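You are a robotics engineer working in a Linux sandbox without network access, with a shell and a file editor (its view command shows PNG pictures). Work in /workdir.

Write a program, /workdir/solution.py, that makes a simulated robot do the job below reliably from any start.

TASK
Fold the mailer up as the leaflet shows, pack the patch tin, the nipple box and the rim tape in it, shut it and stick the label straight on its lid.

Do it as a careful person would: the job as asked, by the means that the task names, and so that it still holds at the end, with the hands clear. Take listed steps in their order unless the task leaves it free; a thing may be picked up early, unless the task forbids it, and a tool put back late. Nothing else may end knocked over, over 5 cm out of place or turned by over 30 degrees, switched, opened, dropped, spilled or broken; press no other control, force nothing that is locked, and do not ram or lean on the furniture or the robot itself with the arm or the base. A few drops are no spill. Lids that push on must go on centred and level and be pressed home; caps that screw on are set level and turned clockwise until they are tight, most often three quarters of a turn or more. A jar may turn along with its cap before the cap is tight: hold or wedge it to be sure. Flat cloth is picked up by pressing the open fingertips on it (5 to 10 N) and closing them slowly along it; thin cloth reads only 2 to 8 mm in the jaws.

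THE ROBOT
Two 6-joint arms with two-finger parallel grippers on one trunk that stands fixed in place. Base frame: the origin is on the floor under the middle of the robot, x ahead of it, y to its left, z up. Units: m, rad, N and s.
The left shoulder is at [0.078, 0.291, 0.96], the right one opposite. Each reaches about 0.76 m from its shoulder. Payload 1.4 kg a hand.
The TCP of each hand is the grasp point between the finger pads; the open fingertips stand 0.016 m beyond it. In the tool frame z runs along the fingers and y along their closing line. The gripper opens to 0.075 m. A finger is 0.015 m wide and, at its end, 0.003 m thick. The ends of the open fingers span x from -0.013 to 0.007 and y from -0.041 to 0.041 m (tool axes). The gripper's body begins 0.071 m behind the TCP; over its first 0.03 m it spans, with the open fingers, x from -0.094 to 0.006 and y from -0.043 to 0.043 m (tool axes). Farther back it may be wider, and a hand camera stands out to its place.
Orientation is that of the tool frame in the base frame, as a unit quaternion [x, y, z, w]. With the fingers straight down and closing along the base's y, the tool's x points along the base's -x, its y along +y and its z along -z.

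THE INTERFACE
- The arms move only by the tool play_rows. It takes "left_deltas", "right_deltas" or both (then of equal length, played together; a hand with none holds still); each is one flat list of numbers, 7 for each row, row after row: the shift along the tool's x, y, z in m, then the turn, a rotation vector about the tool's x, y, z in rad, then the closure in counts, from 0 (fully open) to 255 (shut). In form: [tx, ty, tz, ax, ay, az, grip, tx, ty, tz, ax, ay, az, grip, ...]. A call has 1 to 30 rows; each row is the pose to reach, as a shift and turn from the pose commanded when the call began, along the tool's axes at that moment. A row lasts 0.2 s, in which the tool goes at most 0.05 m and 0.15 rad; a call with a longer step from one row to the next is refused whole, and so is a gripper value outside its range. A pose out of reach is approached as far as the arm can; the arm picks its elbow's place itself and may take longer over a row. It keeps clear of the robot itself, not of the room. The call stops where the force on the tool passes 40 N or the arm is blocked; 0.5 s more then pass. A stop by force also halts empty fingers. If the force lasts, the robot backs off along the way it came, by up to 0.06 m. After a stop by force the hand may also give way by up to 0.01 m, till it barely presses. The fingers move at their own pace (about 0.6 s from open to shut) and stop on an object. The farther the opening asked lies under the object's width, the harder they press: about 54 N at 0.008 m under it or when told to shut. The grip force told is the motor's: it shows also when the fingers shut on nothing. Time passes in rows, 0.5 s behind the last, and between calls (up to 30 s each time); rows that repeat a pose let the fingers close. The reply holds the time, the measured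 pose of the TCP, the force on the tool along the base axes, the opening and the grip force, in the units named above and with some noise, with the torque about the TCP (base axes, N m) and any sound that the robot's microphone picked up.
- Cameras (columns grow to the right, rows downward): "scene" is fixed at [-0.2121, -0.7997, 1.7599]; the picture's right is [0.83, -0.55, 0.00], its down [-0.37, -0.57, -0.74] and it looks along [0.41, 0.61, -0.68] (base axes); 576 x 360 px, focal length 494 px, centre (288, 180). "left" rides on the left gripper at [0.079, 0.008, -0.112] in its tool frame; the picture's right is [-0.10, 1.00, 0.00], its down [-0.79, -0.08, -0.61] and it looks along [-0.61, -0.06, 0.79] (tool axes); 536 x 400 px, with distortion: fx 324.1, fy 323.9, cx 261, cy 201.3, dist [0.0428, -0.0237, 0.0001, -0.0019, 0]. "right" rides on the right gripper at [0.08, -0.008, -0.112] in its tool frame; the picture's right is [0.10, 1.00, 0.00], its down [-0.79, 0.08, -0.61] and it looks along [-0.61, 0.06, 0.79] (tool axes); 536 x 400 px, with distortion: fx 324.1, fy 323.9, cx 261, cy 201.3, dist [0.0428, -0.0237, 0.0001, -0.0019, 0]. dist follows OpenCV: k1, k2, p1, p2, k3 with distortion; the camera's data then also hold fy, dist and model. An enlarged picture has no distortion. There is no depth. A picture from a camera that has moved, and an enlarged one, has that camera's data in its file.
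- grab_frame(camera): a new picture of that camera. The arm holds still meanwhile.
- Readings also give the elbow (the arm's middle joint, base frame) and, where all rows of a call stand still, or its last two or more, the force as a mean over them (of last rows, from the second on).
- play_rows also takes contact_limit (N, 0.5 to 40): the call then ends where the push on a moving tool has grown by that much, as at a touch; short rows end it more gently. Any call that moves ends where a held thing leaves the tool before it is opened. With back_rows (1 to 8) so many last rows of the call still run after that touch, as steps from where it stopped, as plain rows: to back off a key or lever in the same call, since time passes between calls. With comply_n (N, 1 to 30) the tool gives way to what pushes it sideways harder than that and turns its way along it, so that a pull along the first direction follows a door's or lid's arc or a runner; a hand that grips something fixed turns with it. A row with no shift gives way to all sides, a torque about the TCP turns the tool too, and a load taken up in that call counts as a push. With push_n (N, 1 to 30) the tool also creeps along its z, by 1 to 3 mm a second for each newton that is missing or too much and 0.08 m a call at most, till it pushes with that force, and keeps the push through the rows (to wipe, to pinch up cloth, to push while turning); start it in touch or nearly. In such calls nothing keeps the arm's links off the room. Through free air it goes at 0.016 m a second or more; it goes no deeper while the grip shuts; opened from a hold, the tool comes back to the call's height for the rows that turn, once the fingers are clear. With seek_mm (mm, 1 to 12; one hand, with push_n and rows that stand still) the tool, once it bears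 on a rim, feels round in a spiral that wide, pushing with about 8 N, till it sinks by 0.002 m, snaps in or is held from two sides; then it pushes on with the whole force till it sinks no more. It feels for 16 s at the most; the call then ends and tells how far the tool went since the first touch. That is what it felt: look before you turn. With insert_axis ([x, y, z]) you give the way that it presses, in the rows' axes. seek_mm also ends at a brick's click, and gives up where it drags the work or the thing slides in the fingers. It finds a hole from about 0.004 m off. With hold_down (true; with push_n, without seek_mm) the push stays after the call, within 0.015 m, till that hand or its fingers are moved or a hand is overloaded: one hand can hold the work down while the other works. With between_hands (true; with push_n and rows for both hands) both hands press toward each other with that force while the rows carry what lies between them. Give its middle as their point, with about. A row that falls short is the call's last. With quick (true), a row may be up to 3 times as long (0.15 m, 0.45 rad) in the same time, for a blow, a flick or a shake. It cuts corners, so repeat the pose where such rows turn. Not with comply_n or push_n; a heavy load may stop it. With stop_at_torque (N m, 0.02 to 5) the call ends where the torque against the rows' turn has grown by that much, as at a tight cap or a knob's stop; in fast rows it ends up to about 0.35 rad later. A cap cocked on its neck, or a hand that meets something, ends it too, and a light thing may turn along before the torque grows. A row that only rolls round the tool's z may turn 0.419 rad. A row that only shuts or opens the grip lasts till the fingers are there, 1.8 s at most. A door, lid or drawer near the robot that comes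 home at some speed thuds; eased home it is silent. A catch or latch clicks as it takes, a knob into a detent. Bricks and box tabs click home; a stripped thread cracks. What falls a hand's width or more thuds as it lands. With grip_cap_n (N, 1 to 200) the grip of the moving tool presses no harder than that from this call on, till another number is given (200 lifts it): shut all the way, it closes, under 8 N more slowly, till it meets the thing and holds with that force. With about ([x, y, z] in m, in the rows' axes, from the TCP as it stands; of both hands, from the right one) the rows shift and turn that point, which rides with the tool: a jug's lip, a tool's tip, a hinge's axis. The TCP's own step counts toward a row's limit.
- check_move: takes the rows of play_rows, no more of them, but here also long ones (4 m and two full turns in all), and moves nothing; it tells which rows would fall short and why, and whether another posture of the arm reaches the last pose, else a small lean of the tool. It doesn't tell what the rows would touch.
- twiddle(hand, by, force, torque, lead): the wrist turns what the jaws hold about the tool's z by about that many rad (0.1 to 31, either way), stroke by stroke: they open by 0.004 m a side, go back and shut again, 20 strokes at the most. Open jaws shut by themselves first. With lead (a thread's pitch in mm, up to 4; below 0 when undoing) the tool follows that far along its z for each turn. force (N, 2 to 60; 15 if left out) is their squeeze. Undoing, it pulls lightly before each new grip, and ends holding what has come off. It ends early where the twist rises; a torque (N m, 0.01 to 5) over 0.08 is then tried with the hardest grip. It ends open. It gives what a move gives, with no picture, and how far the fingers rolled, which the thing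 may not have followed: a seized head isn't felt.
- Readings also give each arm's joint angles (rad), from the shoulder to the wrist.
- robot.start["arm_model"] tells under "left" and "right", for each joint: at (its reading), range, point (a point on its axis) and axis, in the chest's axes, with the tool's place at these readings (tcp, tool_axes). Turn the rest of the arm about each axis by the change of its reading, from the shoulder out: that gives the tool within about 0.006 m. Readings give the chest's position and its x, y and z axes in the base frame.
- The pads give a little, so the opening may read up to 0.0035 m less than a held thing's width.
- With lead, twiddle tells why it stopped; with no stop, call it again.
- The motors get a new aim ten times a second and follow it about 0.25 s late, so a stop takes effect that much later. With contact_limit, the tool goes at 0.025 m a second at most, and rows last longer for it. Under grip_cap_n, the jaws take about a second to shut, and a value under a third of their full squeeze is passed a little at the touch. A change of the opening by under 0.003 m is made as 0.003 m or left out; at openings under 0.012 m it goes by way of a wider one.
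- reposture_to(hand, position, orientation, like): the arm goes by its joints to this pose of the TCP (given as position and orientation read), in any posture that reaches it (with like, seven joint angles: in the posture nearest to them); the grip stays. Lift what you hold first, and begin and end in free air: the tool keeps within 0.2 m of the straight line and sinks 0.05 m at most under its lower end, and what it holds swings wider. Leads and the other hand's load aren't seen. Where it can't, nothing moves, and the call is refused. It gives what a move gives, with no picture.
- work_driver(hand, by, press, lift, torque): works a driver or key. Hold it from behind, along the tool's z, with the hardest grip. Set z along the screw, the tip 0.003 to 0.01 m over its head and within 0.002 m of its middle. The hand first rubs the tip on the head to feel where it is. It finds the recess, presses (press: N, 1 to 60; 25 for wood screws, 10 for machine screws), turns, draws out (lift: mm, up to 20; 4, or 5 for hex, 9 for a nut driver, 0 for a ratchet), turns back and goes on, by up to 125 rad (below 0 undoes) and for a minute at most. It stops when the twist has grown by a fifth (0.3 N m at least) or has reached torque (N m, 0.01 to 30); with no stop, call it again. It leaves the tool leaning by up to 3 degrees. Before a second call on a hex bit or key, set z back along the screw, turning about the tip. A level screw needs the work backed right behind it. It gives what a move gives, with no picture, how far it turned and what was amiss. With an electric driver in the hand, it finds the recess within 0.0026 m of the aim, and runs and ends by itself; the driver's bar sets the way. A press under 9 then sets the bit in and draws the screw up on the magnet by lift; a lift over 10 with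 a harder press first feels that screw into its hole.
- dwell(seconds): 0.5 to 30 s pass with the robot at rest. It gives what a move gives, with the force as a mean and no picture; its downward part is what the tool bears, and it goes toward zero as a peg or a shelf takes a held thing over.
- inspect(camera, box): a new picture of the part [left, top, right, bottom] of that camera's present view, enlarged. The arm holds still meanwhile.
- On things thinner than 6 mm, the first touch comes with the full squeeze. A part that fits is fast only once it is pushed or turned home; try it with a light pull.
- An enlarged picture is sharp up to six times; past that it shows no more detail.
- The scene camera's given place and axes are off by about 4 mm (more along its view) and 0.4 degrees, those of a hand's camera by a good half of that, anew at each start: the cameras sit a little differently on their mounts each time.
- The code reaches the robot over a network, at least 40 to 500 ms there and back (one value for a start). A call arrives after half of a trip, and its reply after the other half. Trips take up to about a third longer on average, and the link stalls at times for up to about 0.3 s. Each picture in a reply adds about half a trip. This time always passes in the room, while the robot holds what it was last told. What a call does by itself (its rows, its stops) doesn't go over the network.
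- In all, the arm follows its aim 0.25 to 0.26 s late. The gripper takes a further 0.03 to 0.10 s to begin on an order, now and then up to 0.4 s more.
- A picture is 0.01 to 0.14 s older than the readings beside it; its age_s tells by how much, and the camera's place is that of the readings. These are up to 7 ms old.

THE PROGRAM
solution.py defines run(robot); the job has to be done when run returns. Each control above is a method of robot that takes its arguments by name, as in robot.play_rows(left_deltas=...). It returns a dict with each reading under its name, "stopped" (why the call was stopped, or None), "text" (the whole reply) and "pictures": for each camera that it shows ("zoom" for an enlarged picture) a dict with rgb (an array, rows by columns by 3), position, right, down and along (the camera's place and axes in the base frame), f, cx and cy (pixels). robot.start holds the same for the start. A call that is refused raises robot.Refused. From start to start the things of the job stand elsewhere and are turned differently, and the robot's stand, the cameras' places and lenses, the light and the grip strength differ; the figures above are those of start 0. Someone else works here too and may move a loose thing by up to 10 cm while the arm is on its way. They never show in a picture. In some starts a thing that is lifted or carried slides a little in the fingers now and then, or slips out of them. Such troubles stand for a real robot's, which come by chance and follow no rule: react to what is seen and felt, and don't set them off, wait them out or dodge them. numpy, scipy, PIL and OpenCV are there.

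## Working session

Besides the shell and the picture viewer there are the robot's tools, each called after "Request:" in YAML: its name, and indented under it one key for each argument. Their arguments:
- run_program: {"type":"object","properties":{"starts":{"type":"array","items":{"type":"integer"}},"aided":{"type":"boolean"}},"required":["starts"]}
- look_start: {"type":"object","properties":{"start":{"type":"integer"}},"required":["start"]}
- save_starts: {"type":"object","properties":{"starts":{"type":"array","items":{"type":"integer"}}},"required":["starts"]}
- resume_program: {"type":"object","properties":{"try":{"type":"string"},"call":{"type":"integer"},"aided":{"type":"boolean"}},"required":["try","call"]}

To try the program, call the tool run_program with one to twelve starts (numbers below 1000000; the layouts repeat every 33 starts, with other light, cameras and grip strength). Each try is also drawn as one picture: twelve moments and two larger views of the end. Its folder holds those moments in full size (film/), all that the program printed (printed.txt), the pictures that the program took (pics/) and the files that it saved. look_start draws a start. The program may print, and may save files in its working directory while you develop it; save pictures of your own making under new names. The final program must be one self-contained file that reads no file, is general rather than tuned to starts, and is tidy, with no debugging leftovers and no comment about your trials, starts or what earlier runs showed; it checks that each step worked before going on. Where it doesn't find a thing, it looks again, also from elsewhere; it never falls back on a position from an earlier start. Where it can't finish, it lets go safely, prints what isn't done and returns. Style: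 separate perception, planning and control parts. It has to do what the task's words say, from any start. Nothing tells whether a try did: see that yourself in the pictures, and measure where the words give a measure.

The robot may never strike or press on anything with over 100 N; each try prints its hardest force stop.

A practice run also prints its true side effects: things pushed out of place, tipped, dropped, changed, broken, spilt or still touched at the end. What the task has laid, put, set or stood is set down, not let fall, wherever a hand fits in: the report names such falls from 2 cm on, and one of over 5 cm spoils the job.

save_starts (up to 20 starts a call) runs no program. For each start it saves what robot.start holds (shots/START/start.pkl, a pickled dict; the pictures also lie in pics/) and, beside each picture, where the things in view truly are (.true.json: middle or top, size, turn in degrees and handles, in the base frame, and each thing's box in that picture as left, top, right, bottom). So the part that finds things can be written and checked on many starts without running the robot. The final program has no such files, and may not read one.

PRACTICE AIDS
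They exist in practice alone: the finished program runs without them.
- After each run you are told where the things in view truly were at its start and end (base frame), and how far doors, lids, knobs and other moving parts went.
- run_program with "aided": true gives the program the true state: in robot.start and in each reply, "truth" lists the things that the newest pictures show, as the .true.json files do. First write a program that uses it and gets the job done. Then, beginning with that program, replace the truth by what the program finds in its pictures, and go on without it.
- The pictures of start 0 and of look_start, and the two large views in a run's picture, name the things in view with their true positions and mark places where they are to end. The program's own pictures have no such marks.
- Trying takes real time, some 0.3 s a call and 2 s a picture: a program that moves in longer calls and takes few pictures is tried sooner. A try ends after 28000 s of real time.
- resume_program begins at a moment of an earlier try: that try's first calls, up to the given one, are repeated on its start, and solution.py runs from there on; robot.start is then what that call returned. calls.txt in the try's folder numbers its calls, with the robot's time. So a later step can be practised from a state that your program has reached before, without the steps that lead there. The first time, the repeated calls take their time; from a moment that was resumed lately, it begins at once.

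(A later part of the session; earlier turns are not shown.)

```bash
cd /workdir && ls && wc -l p/*.py dev.py && cat b.sh && cat x/f1.py && cat x/r3.py && cat cl.sh
```

```text
__pycache__
an1.py
an2.py
an3.py
an4.py
an5.py
an6.py
b.sh
calall.pkl
cl.sh
dev.py
ed.py
geo.py
hs.py
lg.sh
off.py
outl.py
p
pics
recal.py
rect.py
rl.sh
runs
shots
solution.py
src
start0
sv.py
t1.py
t_a.py
t_all.py
t_b.py
t_body.py
t_body2.py
t_c.py
t_d.py
t_e.py
t_f.py
t_find.py
t_g.py
t_h.py
t_i.py
t_j.py
t_k.py
t_l.py
t_look.py
t_m.py
t_meet.py
t_meet2.py
t_n.py
t_o.py
t_p.py
t_q.py
t_r.py
t_s.py
t_x.py
tools.py
top.py
truth.py
v
x
   171 p/a_geo.py
   153 p/b_arm.py
   196 p/c_model.py
   167 p/d_space.py
   125 p/e_rig.py
   344 p/f_see.py
    86 p/f_things.py
    49 p/g_eyes.py
    78 p/h_plan.py
   626 p/i_strokes.py
   193 p/j_job.py
   351 p/k_fold.py
   137 p/l_steps.py
    17 p/z_run.py
   163 dev.py
  2856 total
#!/bin/bash
cd /workdir; cat p/[a-y]_*.py dev.py "$@" > solution.py; python3 -m py_compile solution.py

@guarded
def run(robot):
    b = begin(robot); b.look(); steps(b)

@guarded
def run(robot):
    b = auto(robot, "089_start8/s35", "093_start12/s31"); b.rig.wait(0.5)
    for arm in b.rig.arms: arm.trail = []
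    b.note("label", b.label)
    b.rest_both()
    b.raise_sides(); b.roll_sides()
#!/bin/bash
# compact log: cl.sh run start from-regex [width]
./lg.sh $1 "$2" . 400 | sed -n "/${3:-.}/,\$p" | grep -v '^scout\|^misfit\|^driver\|^TROUBLE stopped' | sed -E 's/ room ([0-9]+)/ r\1/g; s/(at [0-9]+)\.[0-9],(-?[0-9]+)\.[0-9],(-?[0-9]+)\.[0-9]/\1,\2,\3/; s/: true//; s/stopped: stopped in //; s/the force on the tool passed its limit at/F/; s/ (o|t|i|w|fe|be)[LR]=-?[0-9]( |$)/ /g; s/ (o|t|i|w|fe|be)[LR]=-?[0-9]( |$)/ /g; s/, /,/g; s/ +/ /g' | cut -c1-${4:-150}
```

```bash
cd /workdir && cat p/a_geo.py p/b_arm.py p/c_model.py
```

```text
"""Folds a mailer, packs three spares in it, shuts it and labels it.

Parts: geometry, models (arm, mailer, free space), control, perception, planning, and the job itself.
Lengths are in metres; fold angles are in degrees, all other angles in radians.
"""
import contextlib
import copy
import itertools
import re
from functools import lru_cache, partial

import cv2
import numpy as np
from scipy.spatial import cKDTree
from scipy.spatial.transform import Rotation

MM = 0.001
EX, EY, EZ = np.eye(3)


class Trouble(Exception):
    """A step did not work out."""


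class NoRoom(Trouble):
    """The hands cannot get at the work."""


# ---------------------------------------------------------------- geometry (all of it takes arrays of things)

def vec(*parts):
    return np.stack(np.broadcast_arrays(*parts), -1).astype(float)


def dot(a, b):
    return np.sum(a * b, -1)


def norm(a):
    return np.linalg.norm(a, axis=-1)


def unit(a):
    return np.asarray(a, float) / (norm(a)[..., None] + 1e-12)


def sind(degrees):
    return np.sin(np.radians(degrees))


def cosd(degrees):
    return np.cos(np.radians(degrees))


def rot(turn):
    turn = np.asarray(turn, float)
    return Rotation.from_rotvec(turn.reshape(-1, 3)).as_matrix().reshape(turn.shape[:-1] + (3, 3))


def rotvec(R):
    return Rotation.from_matrix(R.reshape(-1, 3, 3)).as_rotvec().reshape(R.shape[:-2] + (3,))


def pose(position=(0, 0, 0), R=np.eye(3)):
    position = np.asarray(position, float)
    T = np.zeros(np.broadcast_shapes(position.shape[:-1], R.shape[:-2]) + (4, 4))
    T[..., :3, :3], T[..., :3, 3], T[..., 3, 3] = R, position, 1
    return T


def shift(x=0.0, y=0.0, z=0.0):
    return pose(vec(x, y, z))


def turn(axis, degrees):
    return pose(R=rot(np.radians(degrees)[..., None] * axis))


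def inv(T):
    R = np.swapaxes(T[..., :3, :3], -1, -2)
    return pose(-(R @ T[..., :3, 3:])[..., 0], R)


def place(T, point):
    """One point for each pose."""
    return (T[..., :3, :3] @ np.asarray(point, float)[..., None])[..., 0] + T[..., :3, 3]


def apply(T, points):
    """A list of points for each pose."""
    return points @ np.swapaxes(T[..., :3, :3], -1, -2) + T[..., None, :3, 3]


def twist(x):
    return pose(x[..., :3], rot(x[..., 3:]))


def untwist(T):
    return np.concatenate([T[..., :3, 3], rotvec(T[..., :3, :3])], -1)


def axes(z, toward):
    """The orientation with this z whose x leans toward the given direction."""
    z = unit(z)
    x = unit(toward - z * dot(np.asarray(toward, float), z)[..., None])
    z = np.broadcast_to(z, x.shape)
    return np.stack([x, np.cross(z, x), z], -1)


def heading(T):
    return np.degrees(np.arctan2(T[..., 1, 0], T[..., 0, 0]))


def wrap(degrees, period=360):
    return (degrees + period / 2) % period - period / 2


def gap(A, B):
    """Distance and angle between poses."""
    x = untwist(inv(A) @ B)
    return norm(x[..., :3]), norm(x[..., 3:])


def blend(A, B, share):
    return A @ twist(np.asarray(share, float)[..., None] * untwist(inv(A) @ B))


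def grid(*ranges):
    """All combinations of the values, as one array for each range."""
    return np.array(list(itertools.product(*ranges)), float).reshape(-1, len(ranges)).T


def rim_points(polygon, step):
    """Points along a closed polygon's sides, and each side's direction."""
    points, ways = [], []
    for a, b in zip(polygon, np.roll(polygon, -1, 0)):
        count = max(1, round(norm(b - a) / step))
        points += [a + (b - a) * (i + 0.5) / count for i in range(count)]
        ways += [unit(b - a)] * count
    return np.array(points), np.array(ways)


def inside(polygon, points):
    """Which of the plane points lie within the polygon."""
    result = np.zeros(points.shape[:-1], bool)
    x, y = points[..., 0], points[..., 1]
    for (ax, ay), (bx, by) in zip(polygon, np.roll(polygon, -1, 0)):
        if ay != by:
            result ^= ((ay > y) != (by > y)) & (x < ax + (y - ay) * (bx - ax) / (by - ay))
    return result


def block_points(T, size, step=0.015):
    """Points on the top and sides of a block that stands on the origin of T."""
    points = grid(*[np.linspace(-s / 2, s / 2, max(2, round(s / step) + 1)) for s in size]).T
    outer = (np.abs(points[:, :2]) > np.array(size[:2]) / 2 - 1e-6).any(1) | (points[:, 2] > size[2] / 2 - 1e-6)
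    return apply(T, points[outer] + [0, 0, size[2] / 2])


def settle(misses, x, soft, rounds=3):
    """Least squares that heeds misses beyond `soft` less and less; gives the solution and its misses."""
    for _ in range(rounds):
        miss = misses(x)
        J, step = np.stack([(misses(x + 1e-6 * e) - miss) / 1e-6 for e in np.eye(len(x))], 1), 0 * x
        weight = np.ones(len(miss))
        for _ in range(15):
            step = -np.linalg.solve((J.T * weight) @ J, J.T @ (weight * miss))
            weight = 1 / (1 + ((miss + J @ step) / soft) ** 2)
        x = x + step
    return x, misses(x)


# ---------------------------------------------------------------- model of the arms

JOINTS = [0, 1, 3, 4, 5, 6]
OPEN = 75 * MM
TIP = np.array([1, 0, 16]) * MM

# An arm's errors: joint zeros, camera mount (shift, turn), foot shift, foot tilt.
ERROR_MEAN = np.array([0, -6, 5, 7, 0, 0, 0.3, 0, 3.4, 2, 1, 0, 4, 0, -1.5, 0, -17]) / 1000
ERROR_MIRRORED = np.array([-2, 0, 0, 0, 2, 5, 0, 0, 0, 0, 0, 0, 0, 0.7, 0, 10, 0]) / 1000
ERROR_SPREAD = np.array([15, 12, 10, 35, 40, 40, 2.2, 2.2, 2.7, 4, 4, 4, 4, 3, 3, 5, 5]) / 1000
FLEX = np.array([1.0, 0.2, 13.5, 15, -10]) / 1000
MASSES = np.array([1.2, 0.9, 0.4, 0.4, 0.8])
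BONE_RADII = np.array([40, 40, 44, 38, 36, 32]) * MM
STIFFNESS = np.array([250, 220, 95, 18, 13, 10])


class Linkage:
    """Closed-form kinematics. Angles: swing, lift, elbow, wrist pitch, wrist side, roll."""

    def __init__(self, model, chest):
        points = apply(chest, np.array(model["point"])[JOINTS])
        ways = unit(np.array(model["axis"])[JOINTS] @ chest[:3, :3].T)
        u, _, vt = np.linalg.svd(np.array(model["tool_axes"]).T)
        tool = chest @ pose(model["tcp"], u @ vt)
        along = np.linalg.lstsq(np.stack([ways[4], -ways[5]], 1), points[5] - points[4], rcond=None)[0][0]
        wrist = points[4] + along * ways[4]
        self.wrist = place(inv(tool), wrist)
        self.foot = points[0]
        self.shoulder = np.array([norm((points[1] - points[0])[:2]), points[1][2]])
        self.links = norm(np.array([points[2] - points[1], points[3] - points[2], wrist - points[3]]))
        mirror = np.sign(ways[0][2])
        signs = np.array([mirror, 1, 1, 1, mirror, mirror])
        zeros = np.array([0, 0, 0.24, -0.24, np.pi / 2, 0])
        self.limits = np.sort((np.array(model["range"])[JOINTS] - zeros[:, None]) * signs[:, None], 1)

    @staticmethod
    def plane(swing):
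        ahead = vec(np.cos(swing), np.sin(swing), 0)
        return ahead, np.cross(EZ, ahead), lambda a: np.sin(a)[..., None] * ahead + np.cos(a)[..., None] * EZ

    def forward(self, q):
        """The tool's pose; the places of shoulder, elbow, knuckle and wrist; the axes of the last five joints."""
        ahead, left, along = self.plane(q[..., 0])
        pitches = np.cumsum(q[..., 1:4], -1)
        joints = [self.foot * [1, 1, 0] + self.shoulder[0] * ahead + self.shoulder[1] * EZ]
        for i in range(3):
            joints.append(joints[-1] + self.links[i] * along(pitches[..., i]))
        across = along(pitches[..., 2] + np.pi / 2)
        z = np.cos(q[..., 4:5]) * along(pitches[..., 2]) - np.sin(q[..., 4:5]) * left
        R = axes(z, np.cos(q[..., 5:]) * across + np.sin(q[..., 5:]) * np.cross(z, across))
        return pose(joints[3] - R @ self.wrist, R), np.stack(joints, -2), np.stack([left, left, left, across, z], -2)

    def bones(self, q):
        """Both ends of upper arm, elbow, forearm, knuckle, wrist motor and hand motor; BONE_RADII tells how thick they are."""
        T, joints, ways = self.forward(q)
        shoulder, elbow, knuckle, wrist = np.moveaxis(joints, -2, 0)
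        line = unit(knuckle - elbow)
        corner = elbow + 0.014 * line + 0.058 * np.cross(line, ways[..., 0, :])
        return (np.stack([shoulder, elbow, corner, knuckle, wrist, wrist], -2),
                np.stack([elbow, corner, knuckle, wrist, wrist - 0.07 * ways[..., 3, :], wrist + 0.05 * T[..., :3, 2]], -2))

    def inverse(self, T):
        """Angles for the poses; one that is too far gets an elbow angle below zero."""
        x, z, wrist = T[..., :3, 0], T[..., :3, 2], place(T, self.wrist)
        swing = np.arctan2(wrist[..., 1] - self.foot[1], wrist[..., 0] - self.foot[0])
        ahead, left, along = self.plane(swing)
        pitch = np.arctan2(dot(z, ahead), z[..., 2]) % (2 * np.pi)
        span = wrist - self.links[2] * along(pitch) - self.foot * [1, 1, 0] - self.shoulder[0] * ahead - self.shoulder[1] * EZ
        upper, lower = self.links[:2]
        cosine = (dot(span, span) - upper ** 2 - lower ** 2) / (2 * upper * lower)
        elbow = np.arccos(np.clip(cosine, -1, 1))
        lift = (np.arctan2(dot(span, ahead), span[..., 2]) + 1) % (2 * np.pi) - 1
        lift = lift - np.arctan2(lower * np.sin(elbow), upper + lower * np.cos(elbow))
        across = along(pitch + np.pi / 2)
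        return vec(swing, lift, elbow - np.maximum(cosine - 1, 0), pitch - lift - elbow,
                   -np.arcsin(np.clip(dot(z, left), -1, 1)), np.arctan2(dot(np.cross(across, x), z), dot(across, x)))

    def room(self, q):
        """How far (rad) the postures stay from the limits and from a stretched elbow or a wrist turned square."""
        room = np.minimum(q - self.limits[:, 0], self.limits[:, 1] - q)
        room[..., 2] = np.minimum(room[..., 2], (q[..., 2] - 0.25) / 2)
        room[..., 4] -= 0.15
        return room.min(-1)


class Arm:
    """One arm: what it was told, what it reads, and where its hand truly is."""

    def __init__(self, side, start):
        self.side = side
        self.sign = 1 if side == "left" else -1
        self.linkage = Linkage(start["arm_model"][side], pose(start["chest position"], np.array(start["chest axes"]).T))
        self.errors = self.usual_errors()
        self.mount = None
        self.read(start)
        self.aim_q = self.q
        self.opening = OPEN
        self.trail = []
        self.load = None

    def usual_errors(self):
        return ERROR_MEAN + self.sign * ERROR_MIRRORED

    def read(self, reply):
        R = Rotation.from_quat(reply[self.side + "_orientation"]).as_matrix()
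        self.q = self.linkage.inverse(pose(reply[self.side + "_position"], R))
        self.angles = list(reply[self.side + "_joint angles"])
        self.force = np.array(reply[self.side + "_wrist_force"])
        self.width = reply[self.side + "_grip_width"]
        self.squeeze = reply[self.side + "_grasp_force"]

    def bend(self, q, errors):
        """What the links' angles have beyond the motors' readings."""
        T, joints, ways = self.linkage.forward(q)
        hand = place(T, self.linkage.wrist + [0.02, 0, 0.05])[..., None, :]
        centres = np.concatenate([(joints[..., :2, :] + joints[..., 1:3, :]) / 2, joints[..., 2:, :], hand], -2)
        moments = np.cumsum((centres * MASSES[:, None])[..., ::-1, :], -2)[..., ::-1, :]
        levers = moments - np.cumsum(MASSES[::-1])[::-1, None] * joints[..., [0, 1, 2, 3, 3], :]
        sag = FLEX * -9.81 * np.cross(ways, levers)[..., 2]
        return errors[:6] + np.concatenate([0 * sag[..., :1], sag], -1)

    def footing(self, errors):
        R, foot = rot([errors[15], errors[16], 0]), self.linkage.foot
        return pose(foot - R @ foot + errors[12:15], R)

    def true(self, q, errors=None):
        errors = self.errors if errors is None else errors
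        return self.footing(errors) @ self.linkage.forward(q + self.bend(q, errors))[0]

    def camera(self, q, errors=None):
        errors = self.errors if errors is None else errors
        return self.true(q, errors) @ self.mount @ twist(errors[6:12])

    def solve(self, T):
        """Motor angles that put the hand truly at the poses."""
        links = self.linkage.inverse(inv(self.footing(self.errors)) @ T)
        return links - self.bend(links, self.errors)

    def pushing(self, T, force, point=TIP):
        """The aims that make a point of the hand push with this force while it is held up at the poses."""
        q = self.solve(T)
        near = place(self.linkage.forward(q[..., None, :] + 1e-6 * np.eye(7, 6))[0], np.asarray(point)[..., None, :])
        return self.true(q + dot(near[..., :6, :] - near[..., 6:, :], np.asarray(force)[..., None, :]) / 1e-6 / STIFFNESS)

    @property
    def at(self):
        return self.true(self.q)

    @property
    def aim(self):
        return self.true(self.aim_q)


# ---------------------------------------------------------------- model of the mailer
# Its frame: x to its right, y to its back, z up, from the middle of the base panel.
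# A panel's frame: x from its crease outward, y out of its inner face, z along the crease.

CARD = 3 * MM
SIDES = (1, -1)


class Panel:
    def __init__(self, parent, crease, outward, outline):
        self.parent = parent
        out = vec(*outward, 0)
        self.flat = pose(vec(*crease, 0) * MM, np.stack([out, EZ, np.cross(out, EZ)], 1))
        shape = apply(inv(self.flat), vec(*np.array(outline).T, 0) * MM)[:, [0, 2]]
        self.shape = shape if cv2.contourArea(shape.astype(np.float32) * 1000, True) > 0 else shape[::-1]
        self.length, self.low, self.high = shape[:, 0].max(), shape[:, 1].min(), shape[:, 1].max()
        face = grid(np.arange(shape[:, 0].min() + 0.008, self.length, 0.012), np.arange(self.low + 0.008, self.high, 0.012)).T
        self.points = self.lift(np.vstack([rim_points(self.shape, 0.008)[0], face[inside(self.shape, face)]]))

    @staticmethod
    def lift(points, height=0.0):
        return vec(points[..., 0], height, points[..., 1])


def cut_blank():
    """The die line in mm. Panels at the sides are named with their side: 1 right, -1 left."""
    def whole(half):
        return half + [(-x, y) for x, y in half[::-1] if x]

    panels = {
        "base": Panel(None, (0, 0), (1, 0), whole([(88.2, -56.5), (88.2, 56.5)])),
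        "front": Panel("base", (0, -56.5), (0, -1),
                       whole([(84.8, -56.5), (84.8, -129.2), (11, -129.2), (9.3, -123.4), (5.3, -119.5), (0, -118.2)])),
        "back": Panel("base", (0, 56.5), (0, 1), whole([(84.8, 56.5), (84.8, 129.2)])),
        "lid": Panel("back", (0, 129.2), (0, 1), whole([(76.6, 129.2), (76.6, 237.5)])),
        "flap": Panel("lid", (0, 237.5), (0, 1),
                      whole([(71.9, 237.5), (71.9, 283), (70.5, 291), (65.4, 299), (58, 303.8), (50, 305.3)]))}
    ear = [(84.8, 60), (132, 60), (136, 64), (136, 111), (111, 125.2), (84.8, 127)]
    wing = [(76.6, 131.8), (87, 133.3), (94.2, 135.8), (107.5, 143), (117.5, 151.6), (129.2, 164.2), (139.5, 178.3),
            (139.5, 209.5), (76.6, 231.5)]
    strips = {"outer": [(88.2, 56.4), (93, 57.7), (161.3, 57.7)], "top": [(161.3, 53.5), (168, 53.3)],
              "inner": [(168, 53.3), (237, 50.5), (237, 41), (239.5, 38.5), (239.5, 21), (237, 18.5)]}
    for side in SIDES:
        for wall, end in (("front", -1), ("back", 1)):
            panels[wall + " ear", side] = Panel(wall, (84.8 * side, 88 * end), (side, 0), np.array(ear) * [side, end])
        panels["wing", side] = Panel("lid", (76.6 * side, 194), (side, 0), np.array(wing) * [side, 1])
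        parent = "base"
        for name, half in strips.items():
            outline = np.array(half + [(x, -y) for x, y in half[::-1]]) * [side, 1]
            panels[name, side] = Panel(parent, (half[0][0] * side, 0), (side, 0), outline)
            parent = name, side
    return panels


PANELS = cut_blank()
CREASES = list(PANELS)[1:]
SLOT = np.array([(78.6, 18.5), (78.6, 41), (83.4, 41), (83.4, 18.5)]) * MM
LINKS = {name: inv(PANELS[PANELS[name].parent].flat) @ PANELS[name].flat for name in CREASES}


class Mailer:
    """The mailer's pose and fold angles."""

    def __init__(self, T, angles=None):
        self.T = T
        self.angles = angles or dict.fromkeys(CREASES, 0.0)

    def __getitem__(self, name):
        return self.angles[name]

    def bent(self, changes, T=None):
        return Mailer(self.T if T is None else T, {**self.angles, **changes})

    def frames(self):
        frames = {"base": self.T @ PANELS["base"].flat}
        for name in CREASES:
            frames[name] = frames[PANELS[name].parent] @ LINKS[name] @ turn(EZ, self.angles[name])
        return frames

    def frame(self, name):
        if name == "base":
            return self.T @ PANELS["base"].flat
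        return self.crease(name) @ turn(EZ, self.angles[name])

    def crease(self, name):
        """The panel's frame as if it were not folded."""
        return self.frame(PANELS[name].parent) @ LINKS[name]

    def points(self):
        return self.parted([])[1]

    def parted(self, names):
        """Points on these panels, and points on all others."""
        points = {name: apply(frame, PANELS[name].points) for name, frame in self.frames().items()}
        return [np.vstack([np.zeros((0, 3))] + [P for name, P in points.items() if (name in names) == which]) for which in (True, False)]

    def raised(self):
        """The corners of each panel but the base."""
        return [apply(frame, Panel.lift(PANELS[name].shape)) for name, frame in self.frames().items() if name != "base"]


def finished(side):
    """The angles of a side whose tabs are in their slots."""
    return {("front ear", side): 90, ("back ear", side): 90, ("outer", side): 90, ("top", side): 80, ("inner", side): 100}


SHUT = {"lid": 90, "flap": 90, ("wing", 1): 90, ("wing", -1): 90}
SQUARE = np.array([(1, 1), (-1, 1), (-1, -1), (1, -1)]) / 2
PACKING_ROOM = np.array([(72, 58), (-72, 58), (-72, -49), (72, -49)]) * MM


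def sprung(angle):
    """The angle to which a crease springs back from its deepest fold."""
    return max(0.0, 0.65 * angle - 9)


def kind(name):
    return name if isinstance(name, str) else name[0]


# ---------------------------------------------------------------- model of the spares

class Spare:
    """A thing to pack. Its frame T stands under its middle, with x along its length.
    Its slot is a place in the mailer, where the jaws hold it along the mailer's x, turned by `spin` from its own x."""

    def __init__(self, name, size, slot, spin, nudge=0):
        self.name, self.size, self.slot, self.spin, self.nudge = name, np.array(size) * MM, shift(*np.array(slot) * MM, CARD / 2), spin, nudge * MM
        self.round = size[0] == size[1]
        angle = np.arange(0, 360, 15)
        self.outline = (vec(cosd(angle), sind(angle)) if self.round else np.array([(1, 1), (-1, 1), (-1, -1), (1, -1)])) * self.size[:2] / 2
        self.T = None

    @property
    def top(self):
        return self.T @ shift(z=self.size[2])

    def lies(self, top):
        self.T = top @ shift(z=-self.size[2])

    def points(self):
        rim = rim_points(self.outline, 0.008)[0]
        return apply(self.T, np.vstack([vec(*(share * rim).T, z) for share, z in ((1, 0.004), (1, self.size[2]), (0.5, self.size[2]))]))


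def spares():
    things = [Spare("rim tape", (52, 52, 16), (27, 26), 0, -5), Spare("nipple box", (58, 40, 17), (24, -23), 0, -5),
              Spare("patch tin", (70, 42, 16), (-41, 4), 90)]
    return {spare.name: spare for spare in things}


def tray_points(row):
    """Points on the rim of the tray, from where the spares lie on it."""
    along = np.linalg.svd(row - row.mean(0))[2][0]
    return apply(pose(row.mean(0), axes(EZ, along)), vec(*rim_points(SQUARE * (0.24, 0.12), 0.01)[0].T, 0.008))


# ---------------------------------------------------------------- model of the label and its feeder
# The label's frame: x to its right, y to the top of its text, z out of its face. It bends between thirds of its sides.

LABEL = np.array([100, 92]) * MM
THIRD = LABEL / 3


def bent_corner(side, roll, tilt):
    """The frame of a front corner of the label when its side is raised by `roll` and its front by `tilt`."""
    return shift(side * THIRD[0] / 2) @ turn(EY, -side * roll) @ shift(0, -THIRD[1] / 2) @ turn(EX, -tilt)


def feeder_points(label):
    """Points on the feeder and its lip, from the pose of the label on it."""
    lip = grid(np.linspace(-0.052, 0.052, 27), (-0.0305, -0.026), (-0.002, 0)).T
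    return np.vstack([block_points(label @ shift(0, 0.0365, -0.075), (0.12, 0.118, 0.075), 0.01), apply(label, lip)])


def feeder_berth(label):
    """Points round the feeder and its label, for the hands to keep off while they have other work."""
    edge = grid(np.linspace(-0.05, 0.05, 11), [-0.048], [0]).T
    return np.vstack([block_points(label @ shift(0, 0.0365, -0.075), (0.131, 0.129, 0.079), 0.01), apply(label, edge)])


def driver_points(foot):
    """Points on the driver in its holder, and on the rim of the wheel that stands beyond it."""
    angle = np.arange(0, 360, 10)
    rim = foot + vec(0, np.sign(foot[1]) * 0.255 + 0.19 * cosd(angle), 0.2 + 0.19 * sind(angle))
    return np.vstack([block_points(pose(foot), (0.03, 0.03, 0.122)), block_points(pose(foot), (0.075, 0.075, 0.015), 0.025), rim - 0.02 * EX, rim + 0.02 * EX])


def label_place(mailer):
    """Where the label belongs on the shut lid."""
    return mailer.T @ shift(0.012, 0.001, PANELS["back"].length + CARD / 2)


def sits_well(label, mailer):
    return (np.abs(untwist(inv(label_place(mailer)) @ label)[[0, 1, 5]]) < [0.012, 0.007, 0.07]).all()
```

```bash
cd /workdir && cat p/d_space.py p/e_rig.py
```

```text
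# ---------------------------------------------------------------- model of the free space

RANDOM = np.random.default_rng(0)
TABLE = 0.73
SHELF = np.array([0.145, 0.42, 0.85])


def stand_distance(P):
    """Clearance of points from the shelf that carries the arms, and from the mast on it."""
    beyond = vec(P[..., 0], np.abs(P[..., 1]), P[..., 2]) - SHELF
    return np.minimum(norm(beyond.clip(0)) + beyond.max(-1).clip(None, 0) - 0.019, norm(P[..., :2]) - 0.035)


def finger_distance(P, opening):
    """Rough signed distance of points in the tool frame from the fingers."""
    x, y, up = P[..., 0], np.abs(P[..., 1]) - opening / 2, 0.016 - P[..., 2]
    slant = np.minimum((-x - 0.0045 - up) * 0.71, (-x + 0.06 - 2.2 * up) * 0.41)
    outer = y - 0.003 - np.maximum(0.17 * up, 0.33 * up - 0.0045)
    return np.maximum.reduce([-up, up - 0.08, x - 0.0065, -x - 0.094, slant, 0.04 * up - y, outer])


def body_distance(P, opening):
    """Rough signed distance of points in the tool frame from the gripper's body, its motor and the camera."""
    x, y, z = P[..., 0], np.abs(P[..., 1]), P[..., 2]
    plate = np.maximum.reduce([np.abs(x + 0.044) - 0.05, y - np.maximum(0.043, opening / 2 + 0.024), np.abs(z + 0.075) - 0.013])
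    motor = np.maximum(np.hypot(x + 0.044, y) - 0.03, np.abs(z + 0.14) - 0.055)
    camera = np.maximum.reduce([np.abs(x - 0.042) - 0.057, y - 0.02, np.abs(z + 0.12) - 0.016])
    return np.minimum.reduce([plate, motor, camera])


def nearby(P, corners, margin):
    """Those of the points that lie within a margin of the box round the corners."""
    corners = corners.reshape(-1, 3)
    return P[((P > corners.min(0) - margin) & (P < corners.max(0) + margin)).all(1)]


def line_distance(P, a, b, most=0.09):
    """The least distance of the points from each line between a and b, up to the most that matters."""
    P, a, way = (part.astype(np.float32) for part in (nearby(P, np.array([a, b]), most), a, b - a))
    length = dot(way, way)[..., None]
    ahead = way @ P.T - dot(way, a)[..., None]
    along = np.clip(ahead / length, 0, 1)
    squares = dot(P, P) - 2 * a @ P.T + dot(a, a)[..., None] + along * (along * length - 2 * ahead)
    return np.sqrt(squares.min(-1, initial=most ** 2).clip(0))


@lru_cache(64)
def hand_parts(opening):
    """Points on the hand's convex parts, in the tool frame: lower and upper fingers, plate, motor, camera."""
    half = opening / 2 / MM
    wide = max(43, half + 24)
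    levels = [grid(xs, np.add(ys, half), [z]).T for xs, ys, z in (((-4.5, 6.5), (0, 3), 16), ((-29, 6.5), (1, 8), -12),
                                                                 ((-56, -25, 6.5), (2, 17), -40), ((-93, -44, 6.5), (3, 22), -54))]
    fingers = [np.vstack(part) * [1, side, 1] for part in (levels[:3], levels[2:]) for side in SIDES]
    plate = grid((-94, -60, -27, 6.5), (-wide, -wide / 2, 0, wide / 2, wide), (-62, -88)).T
    angle, z = grid(np.arange(0, 360, 45), (-110, -135, -160, -190))
    camera = grid((-15, 25, 65, 99), (-20, 20), (-104, -136)).T
    return [part * MM for part in (*fingers, plate, vec(-44 + 30 * cosd(angle), 30 * sind(angle), z), camera)]


def arm_parts(arm, q, opening):
    """Points on the convex parts of a hand and its arm."""
    ball, T = unit(np.vstack([np.eye(3), -np.eye(3), grid(SIDES, SIDES, SIDES).T])), arm.true(q)
    parts = [apply(T, part) for part in hand_parts(opening)]
    for a, b, radius in zip(*arm.linkage.bones(q), BONE_RADII):
        spine = np.linspace(a, b, 2 + int(norm(b - a) / 0.035))
        parts += [np.vstack([c + radius * ball, d + radius * ball]) for c, d in zip(spine, spine[1:])]
    return parts


def arm_points(arm, q, opening):
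    return np.unique(np.vstack(arm_parts(arm, q, opening)), axis=0)


class Space:
    """Tells how much clearance postures have from the table, the robot and the things that stand about."""

    def __init__(self, table):
        self.table, self.front = table, 0.0
        self.things = {}

    def fixed(self, without=()):
        return np.vstack([np.zeros((0, 3))] + [points for name, points in self.things.items() if name not in without])

    def own_margin(self, arm, q, T, opening):
        """Clearance from the joints' limits, the table (but for the fingertips), the upper arm and the robot's stand.
        The robot guards its stand by the motors' readings, and as if the jaws were open."""
        local = np.vstack(hand_parts(opening))
        hand = apply(T, local)
        starts, ends = arm.linkage.bones(q)
        joints, shoulder, upper = ends[..., 2:, :], starts[..., :1, :], ends[..., :1, :] - starts[..., :1, :]
        along = (dot(hand - shoulder, upper) / dot(upper, upper)).clip(-0.2, 1)
        low = hand[..., 2] - self.table + np.interp(local[:, 2], [-0.04, -0.012, 0.016], [0, 0.01, 1])
        guarded = apply(arm.linkage.forward(q)[0], np.vstack(hand_parts(OPEN)))
        hand_room = np.minimum.reduce([low, stand_distance(guarded), norm(hand - shoulder - along[..., None] * upper) - 0.056])
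        joint_room = np.minimum(joints[..., 2] - self.table, stand_distance(joints)) - BONE_RADII[2:]
        return np.minimum.reduce([arm.linkage.room(q) * 0.12, hand_room.min(-1), joint_room.min(-1)])

    @staticmethod
    def hand_margin(T, opening, points, fingers=True):
        """Clearance of the hand from the points."""
        local = apply(inv(T).astype(np.float32), nearby(points, apply(T, np.vstack(hand_parts(opening))), 0.045).astype(np.float32))
        distance = body_distance(local, opening)
        return (np.minimum(distance, finger_distance(local, opening)) if fingers else distance).min(-1, initial=0.045)

    def arm_margin(self, arm, q, T, opening, points, fingers=True):
        """Clearance of the hand and the arm from the points."""
        starts, ends = np.moveaxis(arm.linkage.bones(q), -2, 1)
        bones = [line_distance(points, a, b) - radius for a, b, radius in zip(starts, ends, BONE_RADII)]
        return np.minimum.reduce([self.hand_margin(T, opening, points, fingers), *bones])

    def margin(self, arm, T, opening, points, touched=None, other=None, q=None, spare=0.0):
        """The least of all clearances for each pose. The fingers may meet the points in `touched`;
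        `other` are points on the other arm. The robot's own limits count as so much roomier as `spare` says."""
        shape = T.shape[:-2]
        T = T.reshape(-1, 4, 4)
        q = arm.solve(T) if q is None else q.reshape(-1, 6)
        result = self.own_margin(arm, q, T, opening) + spare
        for group, fingers, kept in ((other, True, 0.018 - spare), (points, True, 0.0), (touched, False, 0.0)):
            alive = np.flatnonzero(result > -0.004)
            for i in (np.array_split(alive, len(alive) // 200 + 1) if group is not None and len(alive) else ()):
                result[i] = np.minimum(result[i], self.arm_margin(arm, q[i], T[i], opening, group, fingers) - kept)
        return result.reshape(shape)

    def route(self, arm, goal, opening, points, other):
        """Legs from the arm's aim to the goal posture: out of the narrows, through free air, and into the narrows."""
        def margin(q):
            T = arm.true(q)
            load = apply(T, TIP[None] if arm.load is None else arm.load)
            room = np.minimum(self.margin(arm, T, opening, points, other=other, q=q, spare=0.012), load[..., 2].min(-1) - self.table)
            return room if arm.load is None else np.minimum(room, np.minimum(tree.query(load)[0], stand_distance(load)).min(-1))

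        def stand_off(q):
            if margin(q) > 0.028:
                return q
            ways = unit(grid(*[(-1, -0.4, 0, 0.4, 1)] * 2, (0, 0.4, 1)).T)
            tracks = arm.solve(pose(ways[:, None] * np.linspace(0.01, 0.07, 7)[:, None]) @ arm.true(q))
            room = margin(tracks).clip(None, 0.028)
            best = np.argmax(room.sum(1) + 3 * room.min(1) + 2 * room[:, -1])
            return tracks[best, room[best].argmax()]

        def clear(wanted, a, b):
            q = np.linspace(a, b, 4 + int(np.abs(b - a).max() / 0.05))
            return all(margin(q[offset::4]).min() > wanted for offset in (2, 0, 1, 3))

        def detour(*vias):
            return np.abs(np.diff([start, *vias, end], axis=0) * [1, 1, 1, 0.6, 0.6, 0.3]).sum()

        tree = cKDTree(np.vstack([points, other]))
        start, end = stand_off(arm.aim_q), stand_off(goal)
        for wanted in np.minimum((0.022, 0.012), margin(np.array([start, end])).min() - 0.003):
            if clear(wanted, start, end):
                return [start], [end], [goal]
            stray = RANDOM.uniform(0.2, 1.6, (600, 1)) * (RANDOM.normal(size=(600, 6)) * [0.06, 0.06, 0.04, 0.25, 0.25, 0.25] + [0, 0, 0.08, 0, 0, 0])
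            middle = arm.true(start + RANDOM.uniform(-0.2, 1.2, (600, 1)).clip(0, 1) * (end - start))
            q = arm.solve(pose(middle[:, :3, 3] + stray[:, :3], rot(stray[:, 3:]) @ middle[:, :3, :3]))
            vias, near, far = sorted(q[margin(q) > wanted + 0.005], key=detour), [], []
            for via in vias[:20] + vias[20::4]:
                reached, leads_on = clear(wanted, start, via), clear(wanted, via, end)
                if reached and leads_on:
                    return [start], [via, end], [goal]
                near, far = near + [via] * reached, far + [via] * leads_on
            for pair in sorted(itertools.product(near, far), key=lambda pair: detour(*pair))[::1 + len(near) * len(far) // 120]:
                if clear(wanted, *pair):
                    return [start], [*pair, end], [goal]
        raise Trouble(f"the {arm.side} hand finds no free way to {np.round(arm.true(goal)[:3, 3], 3)}")

# ---------------------------------------------------------------- control

ROW = 0.2


class Rig:
    """Moves both arms along paths of true hand poses."""

    def __init__(self, robot):
        self.robot = robot
        self.left, self.right = self.arms = [Arm(side, robot.start) for side in ("left", "right")]
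        self.clicks = 0

    def other(self, arm):
        return self.right if arm is self.left else self.left

    def take(self, reply):
        """Takes a reply's readings and sounds in."""
        for arm in self.arms:
            arm.read(reply)
        self.clicks += sum(line.count("click") for line in reply["text"].splitlines() if line.startswith("heard:"))
        return reply

    @staticmethod
    def paced(arm, stations, speed, spin):
        """Rows of motor angles from the first station through the others, at an even pace."""
        q = np.vstack(stations)
        q = np.vstack([np.linspace(a, b, 1 + int(np.abs(b - a).max() / 0.04), endpoint=False) for a, b in zip(q, q[1:])] + [q[-1]])
        T = arm.linkage.forward(q)[0]
        distance, angle = gap(T[:-1], T[1:])
        cost = np.maximum.reduce([distance / speed, angle / spin, np.abs(np.diff(q, axis=0)).max(1) / 0.9, 0 * angle + 1e-6])
        clock = np.r_[0, np.cumsum(cost)]
        ticks = np.linspace(0, clock[-1], 1 + int(np.ceil(clock[-1] / ROW)))[1:]
        return np.stack([np.interp(ticks, clock, joint) for joint in q.T], 1)

    def play(self, arm, track, openings=None, **options):
        """Plays rows of motor angles. That card slips out of the jaws only matters where they are meant to be shut on it,
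        and that a row falls short only where it is far from the end. A stop also ends the other hand's press."""
        track = np.asarray(track)
        openings = np.clip(np.broadcast_to(arm.opening if openings is None else openings, len(track)), 0, OPEN)
        while len(track):
            q, opening = track[:30], openings[:30]
            steps = untwist(inv(arm.linkage.forward(arm.aim_q)[0]) @ arm.linkage.forward(q)[0])
            reply = self.take(self.robot.play_rows(**{arm.side + "_deltas": np.c_[steps, 255 * (1 - opening / OPEN)].ravel().tolist()}, **options))
            stopped, short = reply["stopped"], re.search(r"row (\d+):[^)]*short by", reply["text"])
            done = np.abs(q - arm.q).max(1).argmin() + 1 if stopped else int(short[1]) if short else len(q)
            arm.aim_q, arm.opening = arm.q if stopped or short else q[-1], float(opening[done - 1])
            arm.trail += list(q[:done]) if arm.trail else []
            if short and gap(arm.aim, arm.true(track[-1]))[0] > 0.015:
                raise Trouble(f"the {arm.side} hand falls short")
            if stopped:
                touched, slid = "as was asked" in stopped, "left the tool" in stopped and arm.opening > 0 and arm.load is None
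                other = self.other(arm)
                press, other.aim_q = other.aim_q, other.q
                if not (touched or slid):
                    raise Trouble(stopped.split(";")[0])
                self.play(other, self.paced(other, [other.aim_q, press], 0.06, 0.5))
            if short or (stopped and touched):
                return
            track, openings = track[done:], openings[done:]

    def realign(self, arm):
        """Rows count from the robot's own aim, which a stop leaves somewhere near; in free air this sets it exactly again."""
        T = arm.linkage.forward(arm.aim_q)[0]
        distance, angle = gap(arm.at, arm.aim)
        if distance > 0.0025 or angle > 0.015:
            with contextlib.suppress(self.robot.Refused):
                self.take(self.robot.reposture_to(hand=arm.side, position=T[:3, 3].tolist(), like=arm.angles,
                                                  orientation=Rotation.from_matrix(T[:3, :3]).as_quat().tolist()))

    def rows(self, arm, stations, speed=0.08, spin=0.6):
        """Rows that take the hand along straight lines through the poses."""
        T = np.concatenate([arm.aim[None], np.reshape(stations, (-1, 4, 4))])
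        distance, angle = gap(T[:-1], T[1:])
        counts = 1 + np.maximum(distance / 0.015, angle / 0.08).astype(int)
        q = arm.solve(np.concatenate([blend(a, b, np.arange(1, n + 1) / n) for a, b, n in zip(T, T[1:], counts)]))
        if arm.linkage.room(q[-1]) < -0.1 or arm.linkage.room(q).min() < -0.15:
            raise Trouble(f"the {arm.side} hand cannot reach {np.round(T[-1, :3, 3], 3)}")
        return self.paced(arm, [arm.aim_q, q], speed, spin)

    def move(self, arm, *stations, speed=0.08, spin=0.6, opening=None, **options):
        rows = self.rows(arm, np.concatenate([np.reshape(T, (-1, 4, 4)) for T in stations]), speed, spin)
        self.play(arm, rows, opening, **options)

    def trim(self, arm, T, within=0.001):
        """Makes up for what the soft joints leave between the hand and the pose; gives that allowance."""
        for _ in range(3):
            miss = arm.solve(T) - arm.q
            if norm(place(arm.at, TIP) - place(T, TIP)) < within and gap(arm.at, T)[1] < 0.02:
                break
            self.play(arm, [arm.aim_q + 0.8 * miss])
        return arm.aim @ inv(T)

    def bear(self, arm, stations, limit):
        """Goes through the poses in small steps, until the hand pushes with this force."""
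        for q in self.rows(arm, stations, 0.0075):
            if norm(arm.force) < limit:
                self.play(arm, [q])

    def swing(self, arm, legs, opening=None):
        """Goes by the joints along a route's legs, fast only on the middle one; the fingers move on that one too."""
        rows, openings, arm.trail = [arm.aim_q], [], [arm.aim_q]
        for leg, speed, width in zip(legs, (0.06, 0.2, 0.05), (None, opening, opening)):
            if np.abs(np.array(leg) - rows[-1]).max() > 1e-6 or leg is legs[1]:
                rows += list(self.paced(arm, [rows[-1], *leg], speed, 0.68))
                openings += [arm.opening if width is None else width] * (len(rows) - 1 - len(openings))
        self.play(arm, rows[1:], openings)
        if arm.load is None:
            arm.trail = []

    def retreat(self, arm, length=0.07):
        """Goes back by so much: the way it came if the hand is on a route or carries something, or else along its fingers."""
        if not arm.trail:
            return self.move(arm, arm.at, arm.at @ shift(z=-length), speed=0.05)
        way, arm.trail = np.array(arm.trail[::-1]), []
        far = np.flatnonzero(gap(arm.true(way), arm.at)[0] > length)
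        self.play(arm, self.paced(arm, [arm.aim_q, way[:far[0] + 1 if len(far) else None]], 0.06, 0.5))

    def grip(self, arm, opening, **options):
        self.play(arm, [arm.aim_q], opening, **options)

    def wait(self, seconds):
        self.take(self.robot.dwell(seconds=seconds))
```

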